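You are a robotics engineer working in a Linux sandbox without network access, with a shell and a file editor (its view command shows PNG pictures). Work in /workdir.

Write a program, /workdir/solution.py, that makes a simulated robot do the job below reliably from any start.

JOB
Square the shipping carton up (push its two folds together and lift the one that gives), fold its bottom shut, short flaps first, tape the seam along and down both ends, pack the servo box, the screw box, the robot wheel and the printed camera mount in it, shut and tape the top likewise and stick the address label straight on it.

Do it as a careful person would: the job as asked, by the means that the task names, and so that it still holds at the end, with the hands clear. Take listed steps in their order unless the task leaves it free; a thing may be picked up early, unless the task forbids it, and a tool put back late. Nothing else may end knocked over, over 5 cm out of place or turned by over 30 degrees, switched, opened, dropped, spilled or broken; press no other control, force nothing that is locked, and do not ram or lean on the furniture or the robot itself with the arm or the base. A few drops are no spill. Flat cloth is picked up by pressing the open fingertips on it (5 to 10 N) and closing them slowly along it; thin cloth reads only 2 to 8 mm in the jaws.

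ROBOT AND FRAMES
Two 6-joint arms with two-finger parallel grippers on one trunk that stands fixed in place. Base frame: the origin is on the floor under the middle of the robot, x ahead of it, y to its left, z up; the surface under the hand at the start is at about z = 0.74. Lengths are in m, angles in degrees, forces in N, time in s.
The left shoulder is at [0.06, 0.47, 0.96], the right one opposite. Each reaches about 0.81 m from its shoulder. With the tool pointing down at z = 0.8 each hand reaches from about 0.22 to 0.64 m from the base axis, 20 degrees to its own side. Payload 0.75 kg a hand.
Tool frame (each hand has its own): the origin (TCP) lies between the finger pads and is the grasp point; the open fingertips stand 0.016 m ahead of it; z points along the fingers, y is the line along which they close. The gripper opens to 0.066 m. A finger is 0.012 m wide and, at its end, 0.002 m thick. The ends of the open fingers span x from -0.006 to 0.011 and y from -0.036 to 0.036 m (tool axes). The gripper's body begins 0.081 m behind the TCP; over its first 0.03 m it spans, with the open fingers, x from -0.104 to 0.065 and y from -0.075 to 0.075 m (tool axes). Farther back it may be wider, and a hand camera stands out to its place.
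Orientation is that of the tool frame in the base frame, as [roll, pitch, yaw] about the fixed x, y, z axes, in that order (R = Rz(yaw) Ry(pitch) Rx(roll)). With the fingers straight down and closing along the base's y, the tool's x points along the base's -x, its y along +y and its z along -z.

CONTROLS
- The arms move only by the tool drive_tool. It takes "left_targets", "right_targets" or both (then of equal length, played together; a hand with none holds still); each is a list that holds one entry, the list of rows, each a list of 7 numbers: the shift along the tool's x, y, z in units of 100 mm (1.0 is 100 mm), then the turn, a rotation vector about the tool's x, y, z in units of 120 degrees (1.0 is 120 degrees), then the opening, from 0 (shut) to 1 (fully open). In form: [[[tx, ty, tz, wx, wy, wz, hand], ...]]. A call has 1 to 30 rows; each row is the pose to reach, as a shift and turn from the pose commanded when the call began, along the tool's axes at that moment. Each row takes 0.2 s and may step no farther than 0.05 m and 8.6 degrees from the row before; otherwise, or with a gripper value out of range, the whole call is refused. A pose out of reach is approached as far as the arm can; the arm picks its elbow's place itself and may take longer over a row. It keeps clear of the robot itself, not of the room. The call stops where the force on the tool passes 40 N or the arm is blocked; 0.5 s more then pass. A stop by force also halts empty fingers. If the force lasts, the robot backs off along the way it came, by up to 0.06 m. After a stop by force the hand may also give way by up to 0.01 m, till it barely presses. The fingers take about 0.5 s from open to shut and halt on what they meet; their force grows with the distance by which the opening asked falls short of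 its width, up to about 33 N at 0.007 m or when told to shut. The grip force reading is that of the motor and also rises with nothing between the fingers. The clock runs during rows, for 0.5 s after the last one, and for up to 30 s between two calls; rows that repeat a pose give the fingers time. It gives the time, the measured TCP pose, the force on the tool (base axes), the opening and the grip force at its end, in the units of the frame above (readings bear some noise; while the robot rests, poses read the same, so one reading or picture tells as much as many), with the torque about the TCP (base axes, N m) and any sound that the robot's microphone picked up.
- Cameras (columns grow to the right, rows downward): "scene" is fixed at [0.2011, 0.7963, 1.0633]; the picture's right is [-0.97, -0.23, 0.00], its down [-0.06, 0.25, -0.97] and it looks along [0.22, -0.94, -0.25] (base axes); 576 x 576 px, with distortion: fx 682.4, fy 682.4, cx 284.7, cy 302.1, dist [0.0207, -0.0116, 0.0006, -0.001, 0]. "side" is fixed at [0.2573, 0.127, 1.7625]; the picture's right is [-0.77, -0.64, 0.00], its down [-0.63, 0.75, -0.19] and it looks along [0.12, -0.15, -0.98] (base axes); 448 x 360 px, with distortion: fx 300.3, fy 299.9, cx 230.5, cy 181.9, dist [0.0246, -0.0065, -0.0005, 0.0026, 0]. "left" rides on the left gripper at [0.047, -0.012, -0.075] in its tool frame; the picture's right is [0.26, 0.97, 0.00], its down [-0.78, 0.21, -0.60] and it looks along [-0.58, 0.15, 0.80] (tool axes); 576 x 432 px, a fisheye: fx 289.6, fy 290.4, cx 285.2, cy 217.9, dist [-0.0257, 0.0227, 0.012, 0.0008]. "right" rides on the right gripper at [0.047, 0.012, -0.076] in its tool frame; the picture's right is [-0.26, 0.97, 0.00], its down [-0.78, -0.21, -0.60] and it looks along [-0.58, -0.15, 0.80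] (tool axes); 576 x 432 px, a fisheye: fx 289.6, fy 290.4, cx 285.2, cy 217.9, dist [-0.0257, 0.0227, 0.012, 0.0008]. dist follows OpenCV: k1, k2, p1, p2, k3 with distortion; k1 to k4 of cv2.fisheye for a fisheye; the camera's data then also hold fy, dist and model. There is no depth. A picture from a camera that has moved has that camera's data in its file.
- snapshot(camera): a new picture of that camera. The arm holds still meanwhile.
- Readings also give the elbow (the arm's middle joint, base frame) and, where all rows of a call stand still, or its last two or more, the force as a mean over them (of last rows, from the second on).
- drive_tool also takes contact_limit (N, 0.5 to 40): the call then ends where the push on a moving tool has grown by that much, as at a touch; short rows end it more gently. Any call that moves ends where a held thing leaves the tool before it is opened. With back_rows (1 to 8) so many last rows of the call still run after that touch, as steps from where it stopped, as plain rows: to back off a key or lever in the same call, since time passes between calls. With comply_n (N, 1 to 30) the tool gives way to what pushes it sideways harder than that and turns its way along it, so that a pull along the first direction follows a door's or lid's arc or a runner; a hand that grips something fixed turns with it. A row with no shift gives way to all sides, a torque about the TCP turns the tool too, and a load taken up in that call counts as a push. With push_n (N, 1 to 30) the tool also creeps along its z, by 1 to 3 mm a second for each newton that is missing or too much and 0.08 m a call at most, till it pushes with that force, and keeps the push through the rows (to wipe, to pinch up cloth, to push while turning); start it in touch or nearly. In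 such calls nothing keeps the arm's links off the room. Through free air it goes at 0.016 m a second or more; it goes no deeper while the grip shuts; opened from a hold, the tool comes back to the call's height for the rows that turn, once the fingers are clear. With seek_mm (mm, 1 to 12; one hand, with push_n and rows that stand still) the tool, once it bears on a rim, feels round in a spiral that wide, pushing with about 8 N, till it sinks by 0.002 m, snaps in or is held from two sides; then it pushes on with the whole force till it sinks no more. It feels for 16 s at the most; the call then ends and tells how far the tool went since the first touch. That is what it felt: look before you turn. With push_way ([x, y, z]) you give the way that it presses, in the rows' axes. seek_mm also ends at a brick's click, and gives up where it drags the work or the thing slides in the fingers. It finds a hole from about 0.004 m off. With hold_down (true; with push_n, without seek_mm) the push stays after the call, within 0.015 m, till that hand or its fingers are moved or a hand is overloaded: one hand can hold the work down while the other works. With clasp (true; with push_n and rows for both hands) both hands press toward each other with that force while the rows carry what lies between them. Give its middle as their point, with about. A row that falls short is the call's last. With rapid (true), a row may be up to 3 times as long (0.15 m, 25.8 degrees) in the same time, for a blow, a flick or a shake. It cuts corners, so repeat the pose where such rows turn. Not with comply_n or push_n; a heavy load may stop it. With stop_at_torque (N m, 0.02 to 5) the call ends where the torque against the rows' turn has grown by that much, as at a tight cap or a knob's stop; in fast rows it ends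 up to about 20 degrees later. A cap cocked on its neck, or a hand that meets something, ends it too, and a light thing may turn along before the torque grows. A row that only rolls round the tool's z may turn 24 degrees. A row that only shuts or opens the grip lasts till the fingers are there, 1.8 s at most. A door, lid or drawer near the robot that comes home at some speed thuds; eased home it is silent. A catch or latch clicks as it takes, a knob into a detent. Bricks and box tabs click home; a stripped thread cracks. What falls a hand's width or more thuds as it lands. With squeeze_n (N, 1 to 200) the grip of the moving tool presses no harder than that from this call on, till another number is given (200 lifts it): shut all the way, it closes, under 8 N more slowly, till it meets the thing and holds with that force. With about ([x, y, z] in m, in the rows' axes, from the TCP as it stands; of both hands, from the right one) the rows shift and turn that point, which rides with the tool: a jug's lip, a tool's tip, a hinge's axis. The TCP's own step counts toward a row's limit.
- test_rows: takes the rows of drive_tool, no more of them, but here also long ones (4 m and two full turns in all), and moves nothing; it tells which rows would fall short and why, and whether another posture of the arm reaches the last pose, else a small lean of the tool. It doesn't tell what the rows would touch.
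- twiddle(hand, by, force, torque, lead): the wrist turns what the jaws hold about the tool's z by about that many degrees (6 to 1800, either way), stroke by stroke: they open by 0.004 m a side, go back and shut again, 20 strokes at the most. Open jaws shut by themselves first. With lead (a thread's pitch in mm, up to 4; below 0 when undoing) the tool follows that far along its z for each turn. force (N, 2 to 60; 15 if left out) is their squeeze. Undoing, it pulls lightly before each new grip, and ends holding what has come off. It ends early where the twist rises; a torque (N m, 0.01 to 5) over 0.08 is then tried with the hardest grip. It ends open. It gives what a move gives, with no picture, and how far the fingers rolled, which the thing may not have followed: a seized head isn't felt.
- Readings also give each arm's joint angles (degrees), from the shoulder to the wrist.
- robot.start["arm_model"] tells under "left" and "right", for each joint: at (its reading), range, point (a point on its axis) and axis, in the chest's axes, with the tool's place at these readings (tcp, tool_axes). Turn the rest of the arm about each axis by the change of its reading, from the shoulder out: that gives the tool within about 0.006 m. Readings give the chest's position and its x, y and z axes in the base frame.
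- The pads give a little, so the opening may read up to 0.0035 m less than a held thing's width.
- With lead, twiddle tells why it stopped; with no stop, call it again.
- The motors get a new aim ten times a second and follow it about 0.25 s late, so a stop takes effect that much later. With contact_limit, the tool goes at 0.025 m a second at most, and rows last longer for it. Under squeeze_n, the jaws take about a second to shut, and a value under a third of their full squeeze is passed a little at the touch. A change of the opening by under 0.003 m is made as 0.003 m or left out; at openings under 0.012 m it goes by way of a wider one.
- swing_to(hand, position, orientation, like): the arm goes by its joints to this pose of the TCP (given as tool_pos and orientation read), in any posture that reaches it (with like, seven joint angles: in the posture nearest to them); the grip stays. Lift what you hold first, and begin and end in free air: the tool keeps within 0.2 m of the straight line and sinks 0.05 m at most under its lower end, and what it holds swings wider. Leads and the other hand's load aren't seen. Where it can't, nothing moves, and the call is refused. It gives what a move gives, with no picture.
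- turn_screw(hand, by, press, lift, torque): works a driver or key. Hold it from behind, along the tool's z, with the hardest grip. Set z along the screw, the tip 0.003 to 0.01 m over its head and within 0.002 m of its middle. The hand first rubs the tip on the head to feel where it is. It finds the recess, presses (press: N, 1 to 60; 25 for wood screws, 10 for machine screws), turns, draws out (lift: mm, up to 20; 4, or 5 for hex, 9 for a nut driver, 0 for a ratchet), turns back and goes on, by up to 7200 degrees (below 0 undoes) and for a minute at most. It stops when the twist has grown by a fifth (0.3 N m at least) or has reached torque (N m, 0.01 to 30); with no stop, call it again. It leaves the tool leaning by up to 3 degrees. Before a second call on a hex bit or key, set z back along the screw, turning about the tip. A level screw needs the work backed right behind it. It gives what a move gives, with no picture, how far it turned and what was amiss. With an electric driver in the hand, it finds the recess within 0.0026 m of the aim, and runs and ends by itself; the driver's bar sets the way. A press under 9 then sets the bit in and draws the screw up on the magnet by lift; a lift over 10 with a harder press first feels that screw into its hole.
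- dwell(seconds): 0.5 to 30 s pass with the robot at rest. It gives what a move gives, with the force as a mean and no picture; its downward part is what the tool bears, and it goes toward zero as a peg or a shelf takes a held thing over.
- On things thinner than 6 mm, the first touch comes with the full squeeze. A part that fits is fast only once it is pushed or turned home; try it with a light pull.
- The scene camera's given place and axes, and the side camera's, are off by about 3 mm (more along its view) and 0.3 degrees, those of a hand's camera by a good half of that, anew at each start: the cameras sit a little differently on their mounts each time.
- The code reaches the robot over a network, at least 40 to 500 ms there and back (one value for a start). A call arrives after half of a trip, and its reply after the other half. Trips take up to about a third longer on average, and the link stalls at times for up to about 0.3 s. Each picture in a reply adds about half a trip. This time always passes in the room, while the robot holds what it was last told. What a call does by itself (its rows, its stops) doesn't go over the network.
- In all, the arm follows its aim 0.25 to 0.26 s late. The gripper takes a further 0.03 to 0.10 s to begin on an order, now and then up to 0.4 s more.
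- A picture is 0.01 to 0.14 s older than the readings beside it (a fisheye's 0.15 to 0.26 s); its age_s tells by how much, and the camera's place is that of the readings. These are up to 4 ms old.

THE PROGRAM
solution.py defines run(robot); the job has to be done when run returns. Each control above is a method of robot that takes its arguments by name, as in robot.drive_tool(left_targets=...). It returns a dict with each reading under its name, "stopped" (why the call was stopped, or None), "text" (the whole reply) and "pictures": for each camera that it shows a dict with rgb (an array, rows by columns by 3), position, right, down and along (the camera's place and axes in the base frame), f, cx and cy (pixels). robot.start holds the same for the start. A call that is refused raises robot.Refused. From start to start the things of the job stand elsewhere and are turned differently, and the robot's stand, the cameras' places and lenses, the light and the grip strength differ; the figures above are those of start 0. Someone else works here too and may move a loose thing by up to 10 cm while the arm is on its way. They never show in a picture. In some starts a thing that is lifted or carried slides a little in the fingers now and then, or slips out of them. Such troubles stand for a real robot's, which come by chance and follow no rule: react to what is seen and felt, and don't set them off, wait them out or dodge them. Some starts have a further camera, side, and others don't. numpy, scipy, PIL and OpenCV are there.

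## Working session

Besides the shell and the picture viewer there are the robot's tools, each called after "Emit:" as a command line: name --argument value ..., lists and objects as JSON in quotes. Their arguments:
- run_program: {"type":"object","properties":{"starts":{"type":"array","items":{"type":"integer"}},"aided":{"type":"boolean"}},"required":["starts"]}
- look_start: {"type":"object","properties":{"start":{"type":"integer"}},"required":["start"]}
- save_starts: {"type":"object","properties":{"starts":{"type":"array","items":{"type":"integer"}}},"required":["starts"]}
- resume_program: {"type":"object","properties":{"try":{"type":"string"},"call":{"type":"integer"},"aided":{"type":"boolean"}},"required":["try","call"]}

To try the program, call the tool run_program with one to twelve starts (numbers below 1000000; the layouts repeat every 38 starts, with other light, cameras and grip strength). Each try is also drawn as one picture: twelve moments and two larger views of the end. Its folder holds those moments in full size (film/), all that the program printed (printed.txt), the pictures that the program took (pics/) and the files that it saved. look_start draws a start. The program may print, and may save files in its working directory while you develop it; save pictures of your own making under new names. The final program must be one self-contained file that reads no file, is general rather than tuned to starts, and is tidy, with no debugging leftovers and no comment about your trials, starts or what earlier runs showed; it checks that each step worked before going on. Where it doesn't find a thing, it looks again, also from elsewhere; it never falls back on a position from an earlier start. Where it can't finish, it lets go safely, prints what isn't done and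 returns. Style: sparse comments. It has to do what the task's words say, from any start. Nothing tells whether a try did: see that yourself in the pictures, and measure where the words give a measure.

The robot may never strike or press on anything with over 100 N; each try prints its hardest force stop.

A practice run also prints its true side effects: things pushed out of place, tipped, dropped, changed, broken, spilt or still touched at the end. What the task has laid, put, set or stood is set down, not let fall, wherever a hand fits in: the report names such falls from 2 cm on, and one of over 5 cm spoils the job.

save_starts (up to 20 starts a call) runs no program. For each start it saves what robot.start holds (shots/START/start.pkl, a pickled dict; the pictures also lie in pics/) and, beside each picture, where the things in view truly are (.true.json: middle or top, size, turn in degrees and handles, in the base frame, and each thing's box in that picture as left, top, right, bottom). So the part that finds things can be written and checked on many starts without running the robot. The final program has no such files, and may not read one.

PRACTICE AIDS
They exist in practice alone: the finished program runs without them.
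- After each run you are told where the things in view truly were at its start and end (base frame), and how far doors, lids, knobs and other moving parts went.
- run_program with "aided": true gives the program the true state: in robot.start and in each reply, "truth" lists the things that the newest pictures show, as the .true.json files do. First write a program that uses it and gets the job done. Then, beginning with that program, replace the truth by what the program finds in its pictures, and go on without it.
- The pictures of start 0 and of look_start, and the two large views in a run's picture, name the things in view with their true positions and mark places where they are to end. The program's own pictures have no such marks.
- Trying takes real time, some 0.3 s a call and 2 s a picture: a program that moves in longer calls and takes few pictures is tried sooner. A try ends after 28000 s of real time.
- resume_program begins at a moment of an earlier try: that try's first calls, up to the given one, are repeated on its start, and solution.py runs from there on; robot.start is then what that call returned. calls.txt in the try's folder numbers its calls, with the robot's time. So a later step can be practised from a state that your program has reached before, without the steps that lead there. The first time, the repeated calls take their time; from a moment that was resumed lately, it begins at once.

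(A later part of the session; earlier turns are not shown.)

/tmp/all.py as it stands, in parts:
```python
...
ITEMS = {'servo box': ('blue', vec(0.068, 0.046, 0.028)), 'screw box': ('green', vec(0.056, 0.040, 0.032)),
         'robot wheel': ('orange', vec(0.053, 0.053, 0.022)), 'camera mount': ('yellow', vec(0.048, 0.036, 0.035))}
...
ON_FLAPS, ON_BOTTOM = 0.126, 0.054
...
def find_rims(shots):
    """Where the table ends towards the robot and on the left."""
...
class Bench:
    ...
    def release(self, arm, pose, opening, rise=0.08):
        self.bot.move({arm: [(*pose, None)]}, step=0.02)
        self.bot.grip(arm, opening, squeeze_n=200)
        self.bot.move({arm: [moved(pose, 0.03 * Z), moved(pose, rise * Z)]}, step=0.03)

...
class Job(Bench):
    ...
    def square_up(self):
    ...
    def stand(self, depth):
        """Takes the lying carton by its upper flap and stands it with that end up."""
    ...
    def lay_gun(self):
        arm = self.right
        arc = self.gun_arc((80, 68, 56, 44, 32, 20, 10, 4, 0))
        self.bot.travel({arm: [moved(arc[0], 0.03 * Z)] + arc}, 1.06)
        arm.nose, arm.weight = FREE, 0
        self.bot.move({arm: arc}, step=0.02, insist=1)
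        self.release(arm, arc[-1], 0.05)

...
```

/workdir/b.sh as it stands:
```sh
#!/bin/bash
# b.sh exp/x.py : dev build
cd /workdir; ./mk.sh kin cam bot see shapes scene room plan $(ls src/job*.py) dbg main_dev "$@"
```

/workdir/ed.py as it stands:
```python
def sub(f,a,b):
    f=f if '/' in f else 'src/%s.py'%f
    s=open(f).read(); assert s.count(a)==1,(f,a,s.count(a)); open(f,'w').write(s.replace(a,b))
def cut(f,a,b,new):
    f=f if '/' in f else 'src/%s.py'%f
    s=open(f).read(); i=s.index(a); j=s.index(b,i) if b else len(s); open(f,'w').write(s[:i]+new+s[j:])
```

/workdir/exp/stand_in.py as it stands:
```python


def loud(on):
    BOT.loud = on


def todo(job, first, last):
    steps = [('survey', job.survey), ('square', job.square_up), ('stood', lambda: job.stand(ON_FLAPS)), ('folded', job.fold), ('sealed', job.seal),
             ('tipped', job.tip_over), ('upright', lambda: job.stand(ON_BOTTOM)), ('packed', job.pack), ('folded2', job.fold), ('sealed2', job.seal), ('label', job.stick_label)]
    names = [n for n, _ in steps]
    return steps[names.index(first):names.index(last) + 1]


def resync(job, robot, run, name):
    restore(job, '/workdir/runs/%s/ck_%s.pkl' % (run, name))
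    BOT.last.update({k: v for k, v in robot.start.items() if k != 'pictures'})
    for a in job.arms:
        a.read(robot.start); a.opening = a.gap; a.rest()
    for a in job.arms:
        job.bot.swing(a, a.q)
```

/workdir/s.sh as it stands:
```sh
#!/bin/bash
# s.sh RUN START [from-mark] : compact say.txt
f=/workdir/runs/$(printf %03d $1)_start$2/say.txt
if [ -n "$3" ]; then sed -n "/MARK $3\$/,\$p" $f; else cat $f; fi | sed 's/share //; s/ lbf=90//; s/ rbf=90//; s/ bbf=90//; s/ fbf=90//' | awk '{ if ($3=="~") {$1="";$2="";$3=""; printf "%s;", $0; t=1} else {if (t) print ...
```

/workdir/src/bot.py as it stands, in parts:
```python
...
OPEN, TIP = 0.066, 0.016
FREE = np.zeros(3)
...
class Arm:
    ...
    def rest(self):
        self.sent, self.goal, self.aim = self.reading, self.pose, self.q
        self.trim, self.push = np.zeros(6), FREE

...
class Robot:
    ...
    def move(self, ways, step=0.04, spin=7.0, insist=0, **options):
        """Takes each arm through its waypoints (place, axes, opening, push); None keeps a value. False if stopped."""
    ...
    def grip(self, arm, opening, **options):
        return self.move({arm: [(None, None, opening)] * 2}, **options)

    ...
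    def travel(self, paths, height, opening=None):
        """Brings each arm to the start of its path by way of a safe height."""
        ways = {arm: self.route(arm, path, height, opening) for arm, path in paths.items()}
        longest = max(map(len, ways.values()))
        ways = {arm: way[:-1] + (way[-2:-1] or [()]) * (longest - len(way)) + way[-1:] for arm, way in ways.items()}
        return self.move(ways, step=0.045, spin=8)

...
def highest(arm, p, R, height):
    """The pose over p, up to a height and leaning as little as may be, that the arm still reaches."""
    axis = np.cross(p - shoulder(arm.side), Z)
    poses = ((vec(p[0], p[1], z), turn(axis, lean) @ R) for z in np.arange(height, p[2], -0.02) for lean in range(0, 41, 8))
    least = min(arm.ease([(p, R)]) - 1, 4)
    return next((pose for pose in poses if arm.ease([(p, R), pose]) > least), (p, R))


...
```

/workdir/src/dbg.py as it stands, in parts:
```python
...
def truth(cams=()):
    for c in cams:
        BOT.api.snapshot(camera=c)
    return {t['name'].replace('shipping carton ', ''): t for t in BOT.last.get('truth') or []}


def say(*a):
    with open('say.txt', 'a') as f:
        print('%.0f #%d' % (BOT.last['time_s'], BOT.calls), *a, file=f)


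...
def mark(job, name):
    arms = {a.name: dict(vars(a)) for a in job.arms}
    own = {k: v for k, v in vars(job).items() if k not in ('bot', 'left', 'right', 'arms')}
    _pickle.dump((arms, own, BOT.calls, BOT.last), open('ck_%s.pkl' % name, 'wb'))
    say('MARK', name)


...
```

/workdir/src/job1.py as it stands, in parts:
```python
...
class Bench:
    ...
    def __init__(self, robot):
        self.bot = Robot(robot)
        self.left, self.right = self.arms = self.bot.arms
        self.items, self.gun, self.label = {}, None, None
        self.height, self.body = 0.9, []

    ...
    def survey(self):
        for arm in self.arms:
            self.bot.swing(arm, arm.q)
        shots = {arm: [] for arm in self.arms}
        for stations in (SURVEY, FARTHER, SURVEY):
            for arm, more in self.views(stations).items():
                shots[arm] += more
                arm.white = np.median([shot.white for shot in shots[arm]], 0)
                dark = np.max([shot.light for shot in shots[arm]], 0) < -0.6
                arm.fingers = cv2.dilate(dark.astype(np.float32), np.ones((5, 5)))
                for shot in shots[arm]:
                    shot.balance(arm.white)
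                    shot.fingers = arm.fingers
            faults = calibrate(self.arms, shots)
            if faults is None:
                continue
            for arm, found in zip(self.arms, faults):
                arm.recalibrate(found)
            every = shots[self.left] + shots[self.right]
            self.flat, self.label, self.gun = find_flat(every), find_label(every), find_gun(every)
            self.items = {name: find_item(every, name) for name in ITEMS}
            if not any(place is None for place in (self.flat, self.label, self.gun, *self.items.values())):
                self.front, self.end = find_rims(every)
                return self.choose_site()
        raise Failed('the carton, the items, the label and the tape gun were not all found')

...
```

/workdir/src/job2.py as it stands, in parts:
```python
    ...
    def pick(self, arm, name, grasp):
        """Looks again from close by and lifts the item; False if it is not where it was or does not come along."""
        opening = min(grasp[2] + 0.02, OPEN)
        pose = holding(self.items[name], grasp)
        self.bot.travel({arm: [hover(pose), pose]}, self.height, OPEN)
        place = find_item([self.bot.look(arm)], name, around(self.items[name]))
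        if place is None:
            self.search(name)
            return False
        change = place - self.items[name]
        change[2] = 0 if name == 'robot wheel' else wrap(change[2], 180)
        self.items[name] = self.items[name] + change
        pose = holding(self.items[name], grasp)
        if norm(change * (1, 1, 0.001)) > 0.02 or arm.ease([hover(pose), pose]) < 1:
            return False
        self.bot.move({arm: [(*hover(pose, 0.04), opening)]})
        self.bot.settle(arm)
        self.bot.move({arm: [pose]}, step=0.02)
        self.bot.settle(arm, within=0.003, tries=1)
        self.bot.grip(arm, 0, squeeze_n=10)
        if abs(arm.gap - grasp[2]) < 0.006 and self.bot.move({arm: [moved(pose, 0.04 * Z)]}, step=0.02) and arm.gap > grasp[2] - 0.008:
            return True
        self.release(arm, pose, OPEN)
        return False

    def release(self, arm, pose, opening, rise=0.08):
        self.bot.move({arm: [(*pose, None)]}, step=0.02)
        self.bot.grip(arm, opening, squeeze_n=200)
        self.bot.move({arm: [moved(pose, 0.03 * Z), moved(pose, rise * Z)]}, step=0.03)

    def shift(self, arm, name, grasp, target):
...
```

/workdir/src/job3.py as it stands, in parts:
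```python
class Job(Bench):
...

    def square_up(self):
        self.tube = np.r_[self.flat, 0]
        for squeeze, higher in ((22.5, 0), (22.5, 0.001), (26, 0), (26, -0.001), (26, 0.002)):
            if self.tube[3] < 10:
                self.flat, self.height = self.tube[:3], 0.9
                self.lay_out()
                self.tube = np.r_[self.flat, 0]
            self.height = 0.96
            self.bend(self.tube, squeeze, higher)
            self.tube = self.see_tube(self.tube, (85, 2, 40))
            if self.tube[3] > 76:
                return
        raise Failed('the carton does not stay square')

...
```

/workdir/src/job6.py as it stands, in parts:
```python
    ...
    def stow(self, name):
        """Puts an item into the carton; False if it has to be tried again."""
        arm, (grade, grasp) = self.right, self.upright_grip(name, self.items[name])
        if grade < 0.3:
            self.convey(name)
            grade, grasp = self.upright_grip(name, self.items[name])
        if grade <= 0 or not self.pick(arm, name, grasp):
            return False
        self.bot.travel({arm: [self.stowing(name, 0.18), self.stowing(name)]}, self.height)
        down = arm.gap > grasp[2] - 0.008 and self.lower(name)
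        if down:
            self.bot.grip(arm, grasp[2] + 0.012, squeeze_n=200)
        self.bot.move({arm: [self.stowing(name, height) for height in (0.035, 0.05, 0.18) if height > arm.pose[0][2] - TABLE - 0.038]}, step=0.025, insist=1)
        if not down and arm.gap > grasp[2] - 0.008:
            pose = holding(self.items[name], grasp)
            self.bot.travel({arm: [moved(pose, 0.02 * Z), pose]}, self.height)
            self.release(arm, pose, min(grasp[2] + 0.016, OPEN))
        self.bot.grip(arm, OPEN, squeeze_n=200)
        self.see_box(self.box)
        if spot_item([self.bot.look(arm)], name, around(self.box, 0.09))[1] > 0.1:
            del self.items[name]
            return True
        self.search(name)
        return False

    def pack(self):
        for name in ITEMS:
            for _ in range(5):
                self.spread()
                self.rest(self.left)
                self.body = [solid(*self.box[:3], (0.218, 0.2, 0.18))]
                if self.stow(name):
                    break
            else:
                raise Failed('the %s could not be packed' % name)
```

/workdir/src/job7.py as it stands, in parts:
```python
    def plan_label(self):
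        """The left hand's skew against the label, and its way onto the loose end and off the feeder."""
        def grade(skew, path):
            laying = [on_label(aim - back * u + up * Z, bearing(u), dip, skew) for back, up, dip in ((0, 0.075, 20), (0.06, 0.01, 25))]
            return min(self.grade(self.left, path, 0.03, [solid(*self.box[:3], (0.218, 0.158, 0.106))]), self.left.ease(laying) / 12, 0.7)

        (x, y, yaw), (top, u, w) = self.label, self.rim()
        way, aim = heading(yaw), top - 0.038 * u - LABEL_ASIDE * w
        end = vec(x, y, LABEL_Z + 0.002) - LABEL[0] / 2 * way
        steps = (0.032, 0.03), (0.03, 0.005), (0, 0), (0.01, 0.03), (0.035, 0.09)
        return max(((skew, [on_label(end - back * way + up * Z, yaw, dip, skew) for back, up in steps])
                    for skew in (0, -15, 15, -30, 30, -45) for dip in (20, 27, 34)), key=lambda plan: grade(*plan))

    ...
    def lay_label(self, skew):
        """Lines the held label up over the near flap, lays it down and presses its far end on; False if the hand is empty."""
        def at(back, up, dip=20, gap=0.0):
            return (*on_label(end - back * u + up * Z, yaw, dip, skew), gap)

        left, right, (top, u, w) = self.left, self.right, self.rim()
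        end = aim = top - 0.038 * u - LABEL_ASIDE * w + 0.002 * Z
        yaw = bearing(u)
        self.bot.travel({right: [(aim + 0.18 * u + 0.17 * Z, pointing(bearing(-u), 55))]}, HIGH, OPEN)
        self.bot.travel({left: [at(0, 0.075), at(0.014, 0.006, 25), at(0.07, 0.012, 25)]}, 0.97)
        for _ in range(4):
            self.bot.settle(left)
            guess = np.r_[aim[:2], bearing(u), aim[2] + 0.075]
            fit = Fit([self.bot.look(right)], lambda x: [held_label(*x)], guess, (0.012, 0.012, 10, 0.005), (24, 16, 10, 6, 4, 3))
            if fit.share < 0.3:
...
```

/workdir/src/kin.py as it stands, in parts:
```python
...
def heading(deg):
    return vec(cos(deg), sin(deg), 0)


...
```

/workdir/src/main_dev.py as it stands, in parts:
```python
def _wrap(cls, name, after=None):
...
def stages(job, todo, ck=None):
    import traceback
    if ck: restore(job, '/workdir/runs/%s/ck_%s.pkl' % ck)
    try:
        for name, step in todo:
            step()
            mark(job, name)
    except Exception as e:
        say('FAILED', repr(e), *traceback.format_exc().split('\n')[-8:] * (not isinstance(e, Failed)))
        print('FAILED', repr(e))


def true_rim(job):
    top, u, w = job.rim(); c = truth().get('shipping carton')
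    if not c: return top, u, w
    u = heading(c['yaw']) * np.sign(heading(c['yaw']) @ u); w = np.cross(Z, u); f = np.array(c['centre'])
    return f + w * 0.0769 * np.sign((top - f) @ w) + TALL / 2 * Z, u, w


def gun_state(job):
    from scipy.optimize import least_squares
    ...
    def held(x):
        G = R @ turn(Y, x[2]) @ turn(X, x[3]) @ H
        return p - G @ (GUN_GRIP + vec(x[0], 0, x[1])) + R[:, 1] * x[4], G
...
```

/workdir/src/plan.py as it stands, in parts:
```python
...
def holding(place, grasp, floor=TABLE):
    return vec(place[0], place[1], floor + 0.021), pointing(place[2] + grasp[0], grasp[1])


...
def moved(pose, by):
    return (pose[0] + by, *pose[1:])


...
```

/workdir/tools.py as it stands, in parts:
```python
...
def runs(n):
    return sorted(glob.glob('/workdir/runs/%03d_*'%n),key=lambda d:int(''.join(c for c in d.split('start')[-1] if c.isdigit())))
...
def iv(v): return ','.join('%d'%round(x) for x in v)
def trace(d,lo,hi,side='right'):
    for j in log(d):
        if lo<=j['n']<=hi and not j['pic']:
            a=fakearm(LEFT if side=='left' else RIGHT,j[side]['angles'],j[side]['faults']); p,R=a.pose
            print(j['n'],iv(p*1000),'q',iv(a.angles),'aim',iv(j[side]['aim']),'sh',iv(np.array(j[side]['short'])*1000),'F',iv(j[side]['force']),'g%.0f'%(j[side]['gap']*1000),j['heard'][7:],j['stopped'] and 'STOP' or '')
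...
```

Emit:
resume_program --try "065_start5" --call 804 --aided true

```text
start 5: the program ran to its end; ended at 1210 s after 42 calls; force stops 0; side effects: none; picture: runs/069_start5/film.png
truly, at the start (base frame, m): shipping carton middle [0.351, -0.098, 0.742], turned -63.0 degrees; servo box middle [0.302, 0.077, 0.754], turned -64.0 degrees; shipping carton inside top [0.311, -0.118, 0.818], turned -63.0 degrees; screw box middle [0.346, 0.168, 0.756], turned 28.0 degrees; robot wheel middle [0.354, 0.271, 0.751], turned -15.0 degrees; printed camera mount middle [0.504, 0.011, 0.757], turned 105.0 degrees; address label middle [0.511, 0.219, 0.815], turned -106.0 degrees; label feeder middle [0.536, 0.212, 0.777], turned -106.0 degrees; shipping carton left bottom flap middle [0.262, -0.109, 0.748], turned to 0.0 degrees (shut 90.0, open 0.0); shipping carton front bottom flap middle [0.272, -0.138, 0.742], turned to 0.0 degrees (shut 90.0, open 0.0); shipping carton left top flap middle [0.414, -0.033, 0.748], turned to 0.0 degrees (shut 90.0, open 0.0); shipping carton left wall middle [0.338, -0.071, 0.748], turned to 2.0 degrees (shut 90.0, open 0.0); shipping carton back bottom flap middle [0.339, -0.272, 0.751], turned to 0.0 degrees (shut 90.0, open 0.0); shipping carton front top flap middle [0.43, -0.058, 0.742], turned to 0.0 degrees (shut 90.0, open 0.0); shipping carton back wall middle [0.418, -0.232, 0.751], turned to 178.0 degrees (shut 90.0, open 0.0); shipping carton back top flap middle [0.498, -0.192, 0.751], turned to 0.0 degrees (shut 90.0, open 0.0)
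truly, at the end (base frame, m): shipping carton middle [0.428, -0.139, 0.792], turned -95.0 degrees; printed camera mount middle [0.504, 0.011, 0.757], turned 105.0 degrees; address label middle [0.318, -0.138, 0.845], turned 175.0 degrees; shipping carton left top flap middle [0.358, -0.064, 0.839], turned to 89.7 degrees (shut 90.0, open 0.0); shipping carton right top flap middle [0.345, -0.2, 0.839], turned to 89.7 degrees (shut 90.0, open 0.0); shipping carton back top flap middle [0.313, -0.129, 0.843], turned to 90.0 degrees (shut 90.0, open 0.0); shipping carton front top flap middle [0.39, -0.135, 0.843], turned to 90.0 degrees (shut 90.0, open 0.0); shipping carton left wall middle [0.361, -0.026, 0.792], turned to 89.5 degrees (shut 90.0, open 0.0); shipping carton right wall middle [0.341, -0.238, 0.792], turned to 89.5 degrees (shut 90.0, open 0.0); shipping carton back wall middle [0.275, -0.125, 0.792], turned to 90.5 degrees (shut 90.0, open 0.0)
truly, parts that move: shipping carton left bottom flap turns from 90 (shut) to 0 (open) degrees: 0 at the start, 0 to 0 on the way, 0 at the end; shipping carton front bottom flap turns from 90 (shut) to 0 (open) degrees: 0 at the start, 0 to 0 on the way, 0 at the end; shipping carton left top flap turns from 90 (shut) to 0 (open) degrees: 0 at the start, 0 to 89.8 on the way, 89.7 at the end; shipping carton left wall turns from 90 (shut) to 0 (open) degrees: 2 at the start, 2 to 89.5 on the way, 89.5 at the end; shipping carton back bottom flap turns from 90 (shut) to 0 (open) degrees: 0 at the start, 0 to 0 on the way, 0 at the end; shipping carton front top flap turns from 90 (shut) to 0 (open) degrees: 0 at the start, 0 to 90.1 on the way, 90 at the end; shipping carton back wall turns from 90 (shut) to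 0 (open) degrees: 178 at the start, 90.5 to 178 on the way, 90.5 at the end; shipping carton back top flap turns from 90 (shut) to 0 (open) degrees: 0 at the start, 0 to 90.1 on the way, 90 at the end
```

```bash
cd /workdir && ./s.sh 69 5; python3 -c "
from tools import *
trace('runs/069_start5',682,700,'left')"
```

```text
1148 #687 take_label 0 label -373,91,32 yaw 77 [0.846, 0.904]
1184 #706 lay_label True label 9,-32,2 yaw 0 [0.845, 0.846]
1206 #714 smooth_label None label 9,-33,2 yaw 0 [0.845, 0.845]
1210 #717 fit 353,-137,-96,91,87,72,90,90 0.90 (428,-139,792 -95) btf=90 ftf=90 ltf=90 lw=90 rtf=90
1210 #717 MARK label
682 429,238,822 q 41,32,139,-153,64,-93 aim 42,32,138,-153,61,-95 sh 2,1,1 F 1,-2,4 g24  
683 461,229,817 q 38,35,132,-155,60,-94 aim 40,34,132,-155,57,-96 sh -1,1,1 F -4,3,3 g24  
684 463,228,822 q 38,34,132,-155,61,-94 aim 40,34,132,-155,57,-96 sh -4,2,-4 F -10,4,10 g4  
685 463,228,822 q 38,34,132,-155,61,-94 aim 40,34,132,-155,57,-96 sh -4,2,-4 F -9,4,9 g4  
686 427,239,906 q 41,13,141,-146,50,-104 aim 43,12,141,-146,46,-105 sh -1,1,2 F 4,-3,-6 g0  
688 427,239,907 q 41,12,141,-146,49,-104 aim 43,12,141,-146,46,-105 sh -1,1,1 F 4,-3,-7 g0  
689 393,124,973 q 59,15,97,-44,60,-97 aim 54,37,89,103,39,-33 sh -70,-221,-51 F -5,7,0 g0  
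690 357,3,974 q 51,26,74,16,63,-36 aim 54,37,89,103,39,-33 sh -33,-100,-51 F 0,-1,2 g0  
691 326,-98,927 q 52,37,88,102,41,-30 aim 54,37,89,103,39,-33 sh -2,1,-5 F 1,-1,4 g0  
692 324,-97,922 q 52,37,89,104,42,-32 aim 54,37,89,103,39,-33 sh 0,0,1 F 1,-1,4 g0  
694 322,-102,923 q 53,37,88,104,41,-31 aim 54,37,88,103,38,-33 sh 0,1,-1 F -5,8,3 g0  
696 322,-102,901 q 53,40,89,108,42,-36 aim 54,40,89,107,39,-37 sh 0,1,-2 F 1,0,4 g0  
697 321,-97,882 q 53,42,90,110,43,-39 aim 54,42,89,109,40,-41 sh 0,-1,0 F 2,-2,3 g0  
698 322,-93,866 q 53,43,90,108,42,-38 aim 54,43,89,108,39,-40 sh 0,-1,1 F -2,1,3 g0  
699 323,-94,861 q 53,43,89,105,40,-36 aim 54,43,89,105,37,-38 sh -1,3,-6 F -5,7,6 g0  
700 323,-94,861 q 53,43,89,105,40,-36 aim 54,43,89,105,37,-38 sh -1,3,-6 F -3,5,5 g0  
```

```bash
cd /workdir && python3 - <<'E'
from ed import *
sub('job7',"end = aim = top - 0.038 * u","end = aim = top - 0.045 * u")
sub('job7',"way, aim = heading(yaw), top - 0.038 * u","way, aim = heading(yaw), top - 0.045 * u")
sub('job3',"""    def square_up(self):
        self.tube = np.r_[self.flat, 0]
""","""    def square_up(self):
""")
sub('job1',"                self.front, self.end = find_rims(every)\n","                self.front, self.end = find_rims(every)\n                self.tube = np.r_[self.flat, 0]\n")
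E
cat >> src/job7.py <<'E'

    def let_go(self):
        """Lays down what the hands hold and takes them clear."""
        if self.right.weight:
            self.lay_gun()
        for arm in self.arms:
            if arm in self.held:
                self.put_back(arm)
        self.bot.move({arm: [(None, None, None, FREE), highest(arm, *arm.goal, arm.goal[0][2] + 0.06)] for arm in self.arms},
                      step=0.02, insist=1, squeeze_n=200)
        self.rest(*self.arms)
E
cat > src/main.py <<'E'


def run(robot):
    job = Job(robot)
    steps = [('finding the things', job.survey), ('squaring the carton up', job.square_up),
             ('standing it bottom up', lambda: job.stand(ON_FLAPS)), ('folding the bottom', job.fold), ('taping the bottom', job.seal),
             ('laying it over', job.tip_over), ('standing it upright', lambda: job.stand(ON_BOTTOM)), ('packing', job.pack),
             ('folding the top', job.fold), ('taping the top', job.seal), ('sticking the label on', job.stick_label)]
    troubles = []
    while steps and len(troubles) < 3:
        try:
            steps[0][1]()
            steps, troubles = steps[1:], []
        except (Failed, robot.Refused) as trouble:
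            troubles.append(trouble)
        if troubles or not steps:
            try:
                job.let_go()
            except (Failed, robot.Refused) as trouble:
                print('The hands may not be clear:', trouble)
    if steps:
        print('Not done: %s (%s)' % (', '.join(name for name, _ in steps), troubles[0]))
E
python3 - <<'E'
from ed import *
sub('job1',"self.items, self.gun, self.label = {}, None, None","self.items, self.held, self.gun, self.label = {}, {}, None, None")
sub('job2',"""        self.bot.grip(arm, 0, squeeze_n=10)
""","""        self.bot.grip(arm, 0, squeeze_n=10)
        self.held[arm] = name, grasp
""")
sub('job2',"""        self.bot.grip(arm, opening, squeeze_n=200)
        self.bot.move({arm: [moved(pose, 0.03 * Z), moved(pose, rise * Z)]}, step=0.03)
""","""        self.open(arm, opening)
        self.bot.move({arm: [moved(pose, 0.03 * Z), moved(pose, rise * Z)]}, step=0.03)

    def open(self, arm, opening):
        self.bot.grip(arm, opening, squeeze_n=200)
        self.held.pop(arm, None)

    def put_back(self, arm):
        name, grasp = self.held[arm]
        pose = holding(self.items[name], grasp)
        self.bot.travel({arm: [moved(pose, 0.02 * Z), pose]}, self.height)
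        self.release(arm, pose, min(grasp[2] + 0.016, OPEN))
""")
sub('job6',"""            self.bot.grip(arm, grasp[2] + 0.012, squeeze_n=200)
""","""            self.open(arm, grasp[2] + 0.012)
""")
sub('job6',"""            pose = holding(self.items[name], grasp)
            self.bot.travel({arm: [moved(pose, 0.02 * Z), pose]}, self.height)
            self.release(arm, pose, min(grasp[2] + 0.016, OPEN))
        self.bot.grip(arm, OPEN, squeeze_n=200)
""","""            self.put_back(arm)
        self.open(arm, OPEN)
""")
sub('job6',"        for name in ITEMS:\n            for _ in range(5):","        for name in list(self.items):\n            for _ in range(5):")
sub('dbg',"if k not in ('bot', 'left', 'right', 'arms')}","if k not in ('bot', 'left', 'right', 'arms', 'held')}")
sub('main_dev',"""    try:
        for name, step in todo:
            step()
            mark(job, name)
    except Exception as e:
        say('FAILED', repr(e), *traceback.format_exc().split('\\n')[-8:] * (not isinstance(e, Failed)))
        print('FAILED', repr(e))
""","""    for name, step in todo:
        for k in range(TRIES):
            try:
                step()
                mark(job, name)
                break
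            except Exception as e:
                say('FAILED', repr(e), *[l.strip() for l in traceback.format_exc().split('\\n') if 'line' in l][-4:] * (not isinstance(e, Failed) or 'reach [' in repr(e)))
                if k + 1 < TRIES and isinstance(e, Failed): job.let_go()
                else: return print('FAILED', repr(e))
    job.let_go()


TRIES = 1
""")
E
cat > exp/r1.py <<'E'


def run(robot):
    job = Job(robot)
    stages(job, todo(job, 'survey', 'label'))
E
cat > sm.py <<'E'
import sys,re,glob,collections
from tools import runs
for d in runs(int(sys.argv[1])):
    out=[]; c=collections.Counter()
    for l in open(d+'/say.txt'):
        w=l.split()
        if len(w)<3: continue
        if w[2]=='MARK':
            out.append(w[3]+'@'+w[0]+''.join(' %s%d'%(k,v) for k,v in c.items() if v>{'tape':2,'crease':2,'fold_long':1,'fold_short':1,'lower':4,'bend':1,'STOP':1,'pick':99}.get(k,0))); c.clear()
        elif w[2] in ('tape','crease','fold_long','fold_short','STOP','SHORT','lower','bend','NO','drag','nudge','search'): c[w[2]]+=1
        elif w[2]=='FAILED': out.append(str(dict(c))+' '+' '.join(w)[:260]); c.clear()
        elif w[2]=='smooth_label': out.append(' '.join(w[5:8]))
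    print(d.split('start')[-1]+':',', '.join(o for o in out if ' ' in o or o.startswith('label')))
E
cat >> src/main_dev.py <<'E'
for _n in ('bend', 'drag', 'nudge', 'search'):
    _wrap(Job, _n, lambda s, r, *a: ())
def item_state(s, r, arm, name, grasp, *a):
    t = truth().get(name.replace('camera', 'printed camera'))
    return arm.name[0], name[:5], r, grasp[:2], iv(s.items[name] * (1000, 1000, 1)), t and iv(np.array(t['centre']) * 1000)
for _n in ('pick', 'shift'):
    _wrap(Job, _n, item_state)
E
./b.sh exp/stand_in.py exp/r1.py
```

```text
(no output)
```

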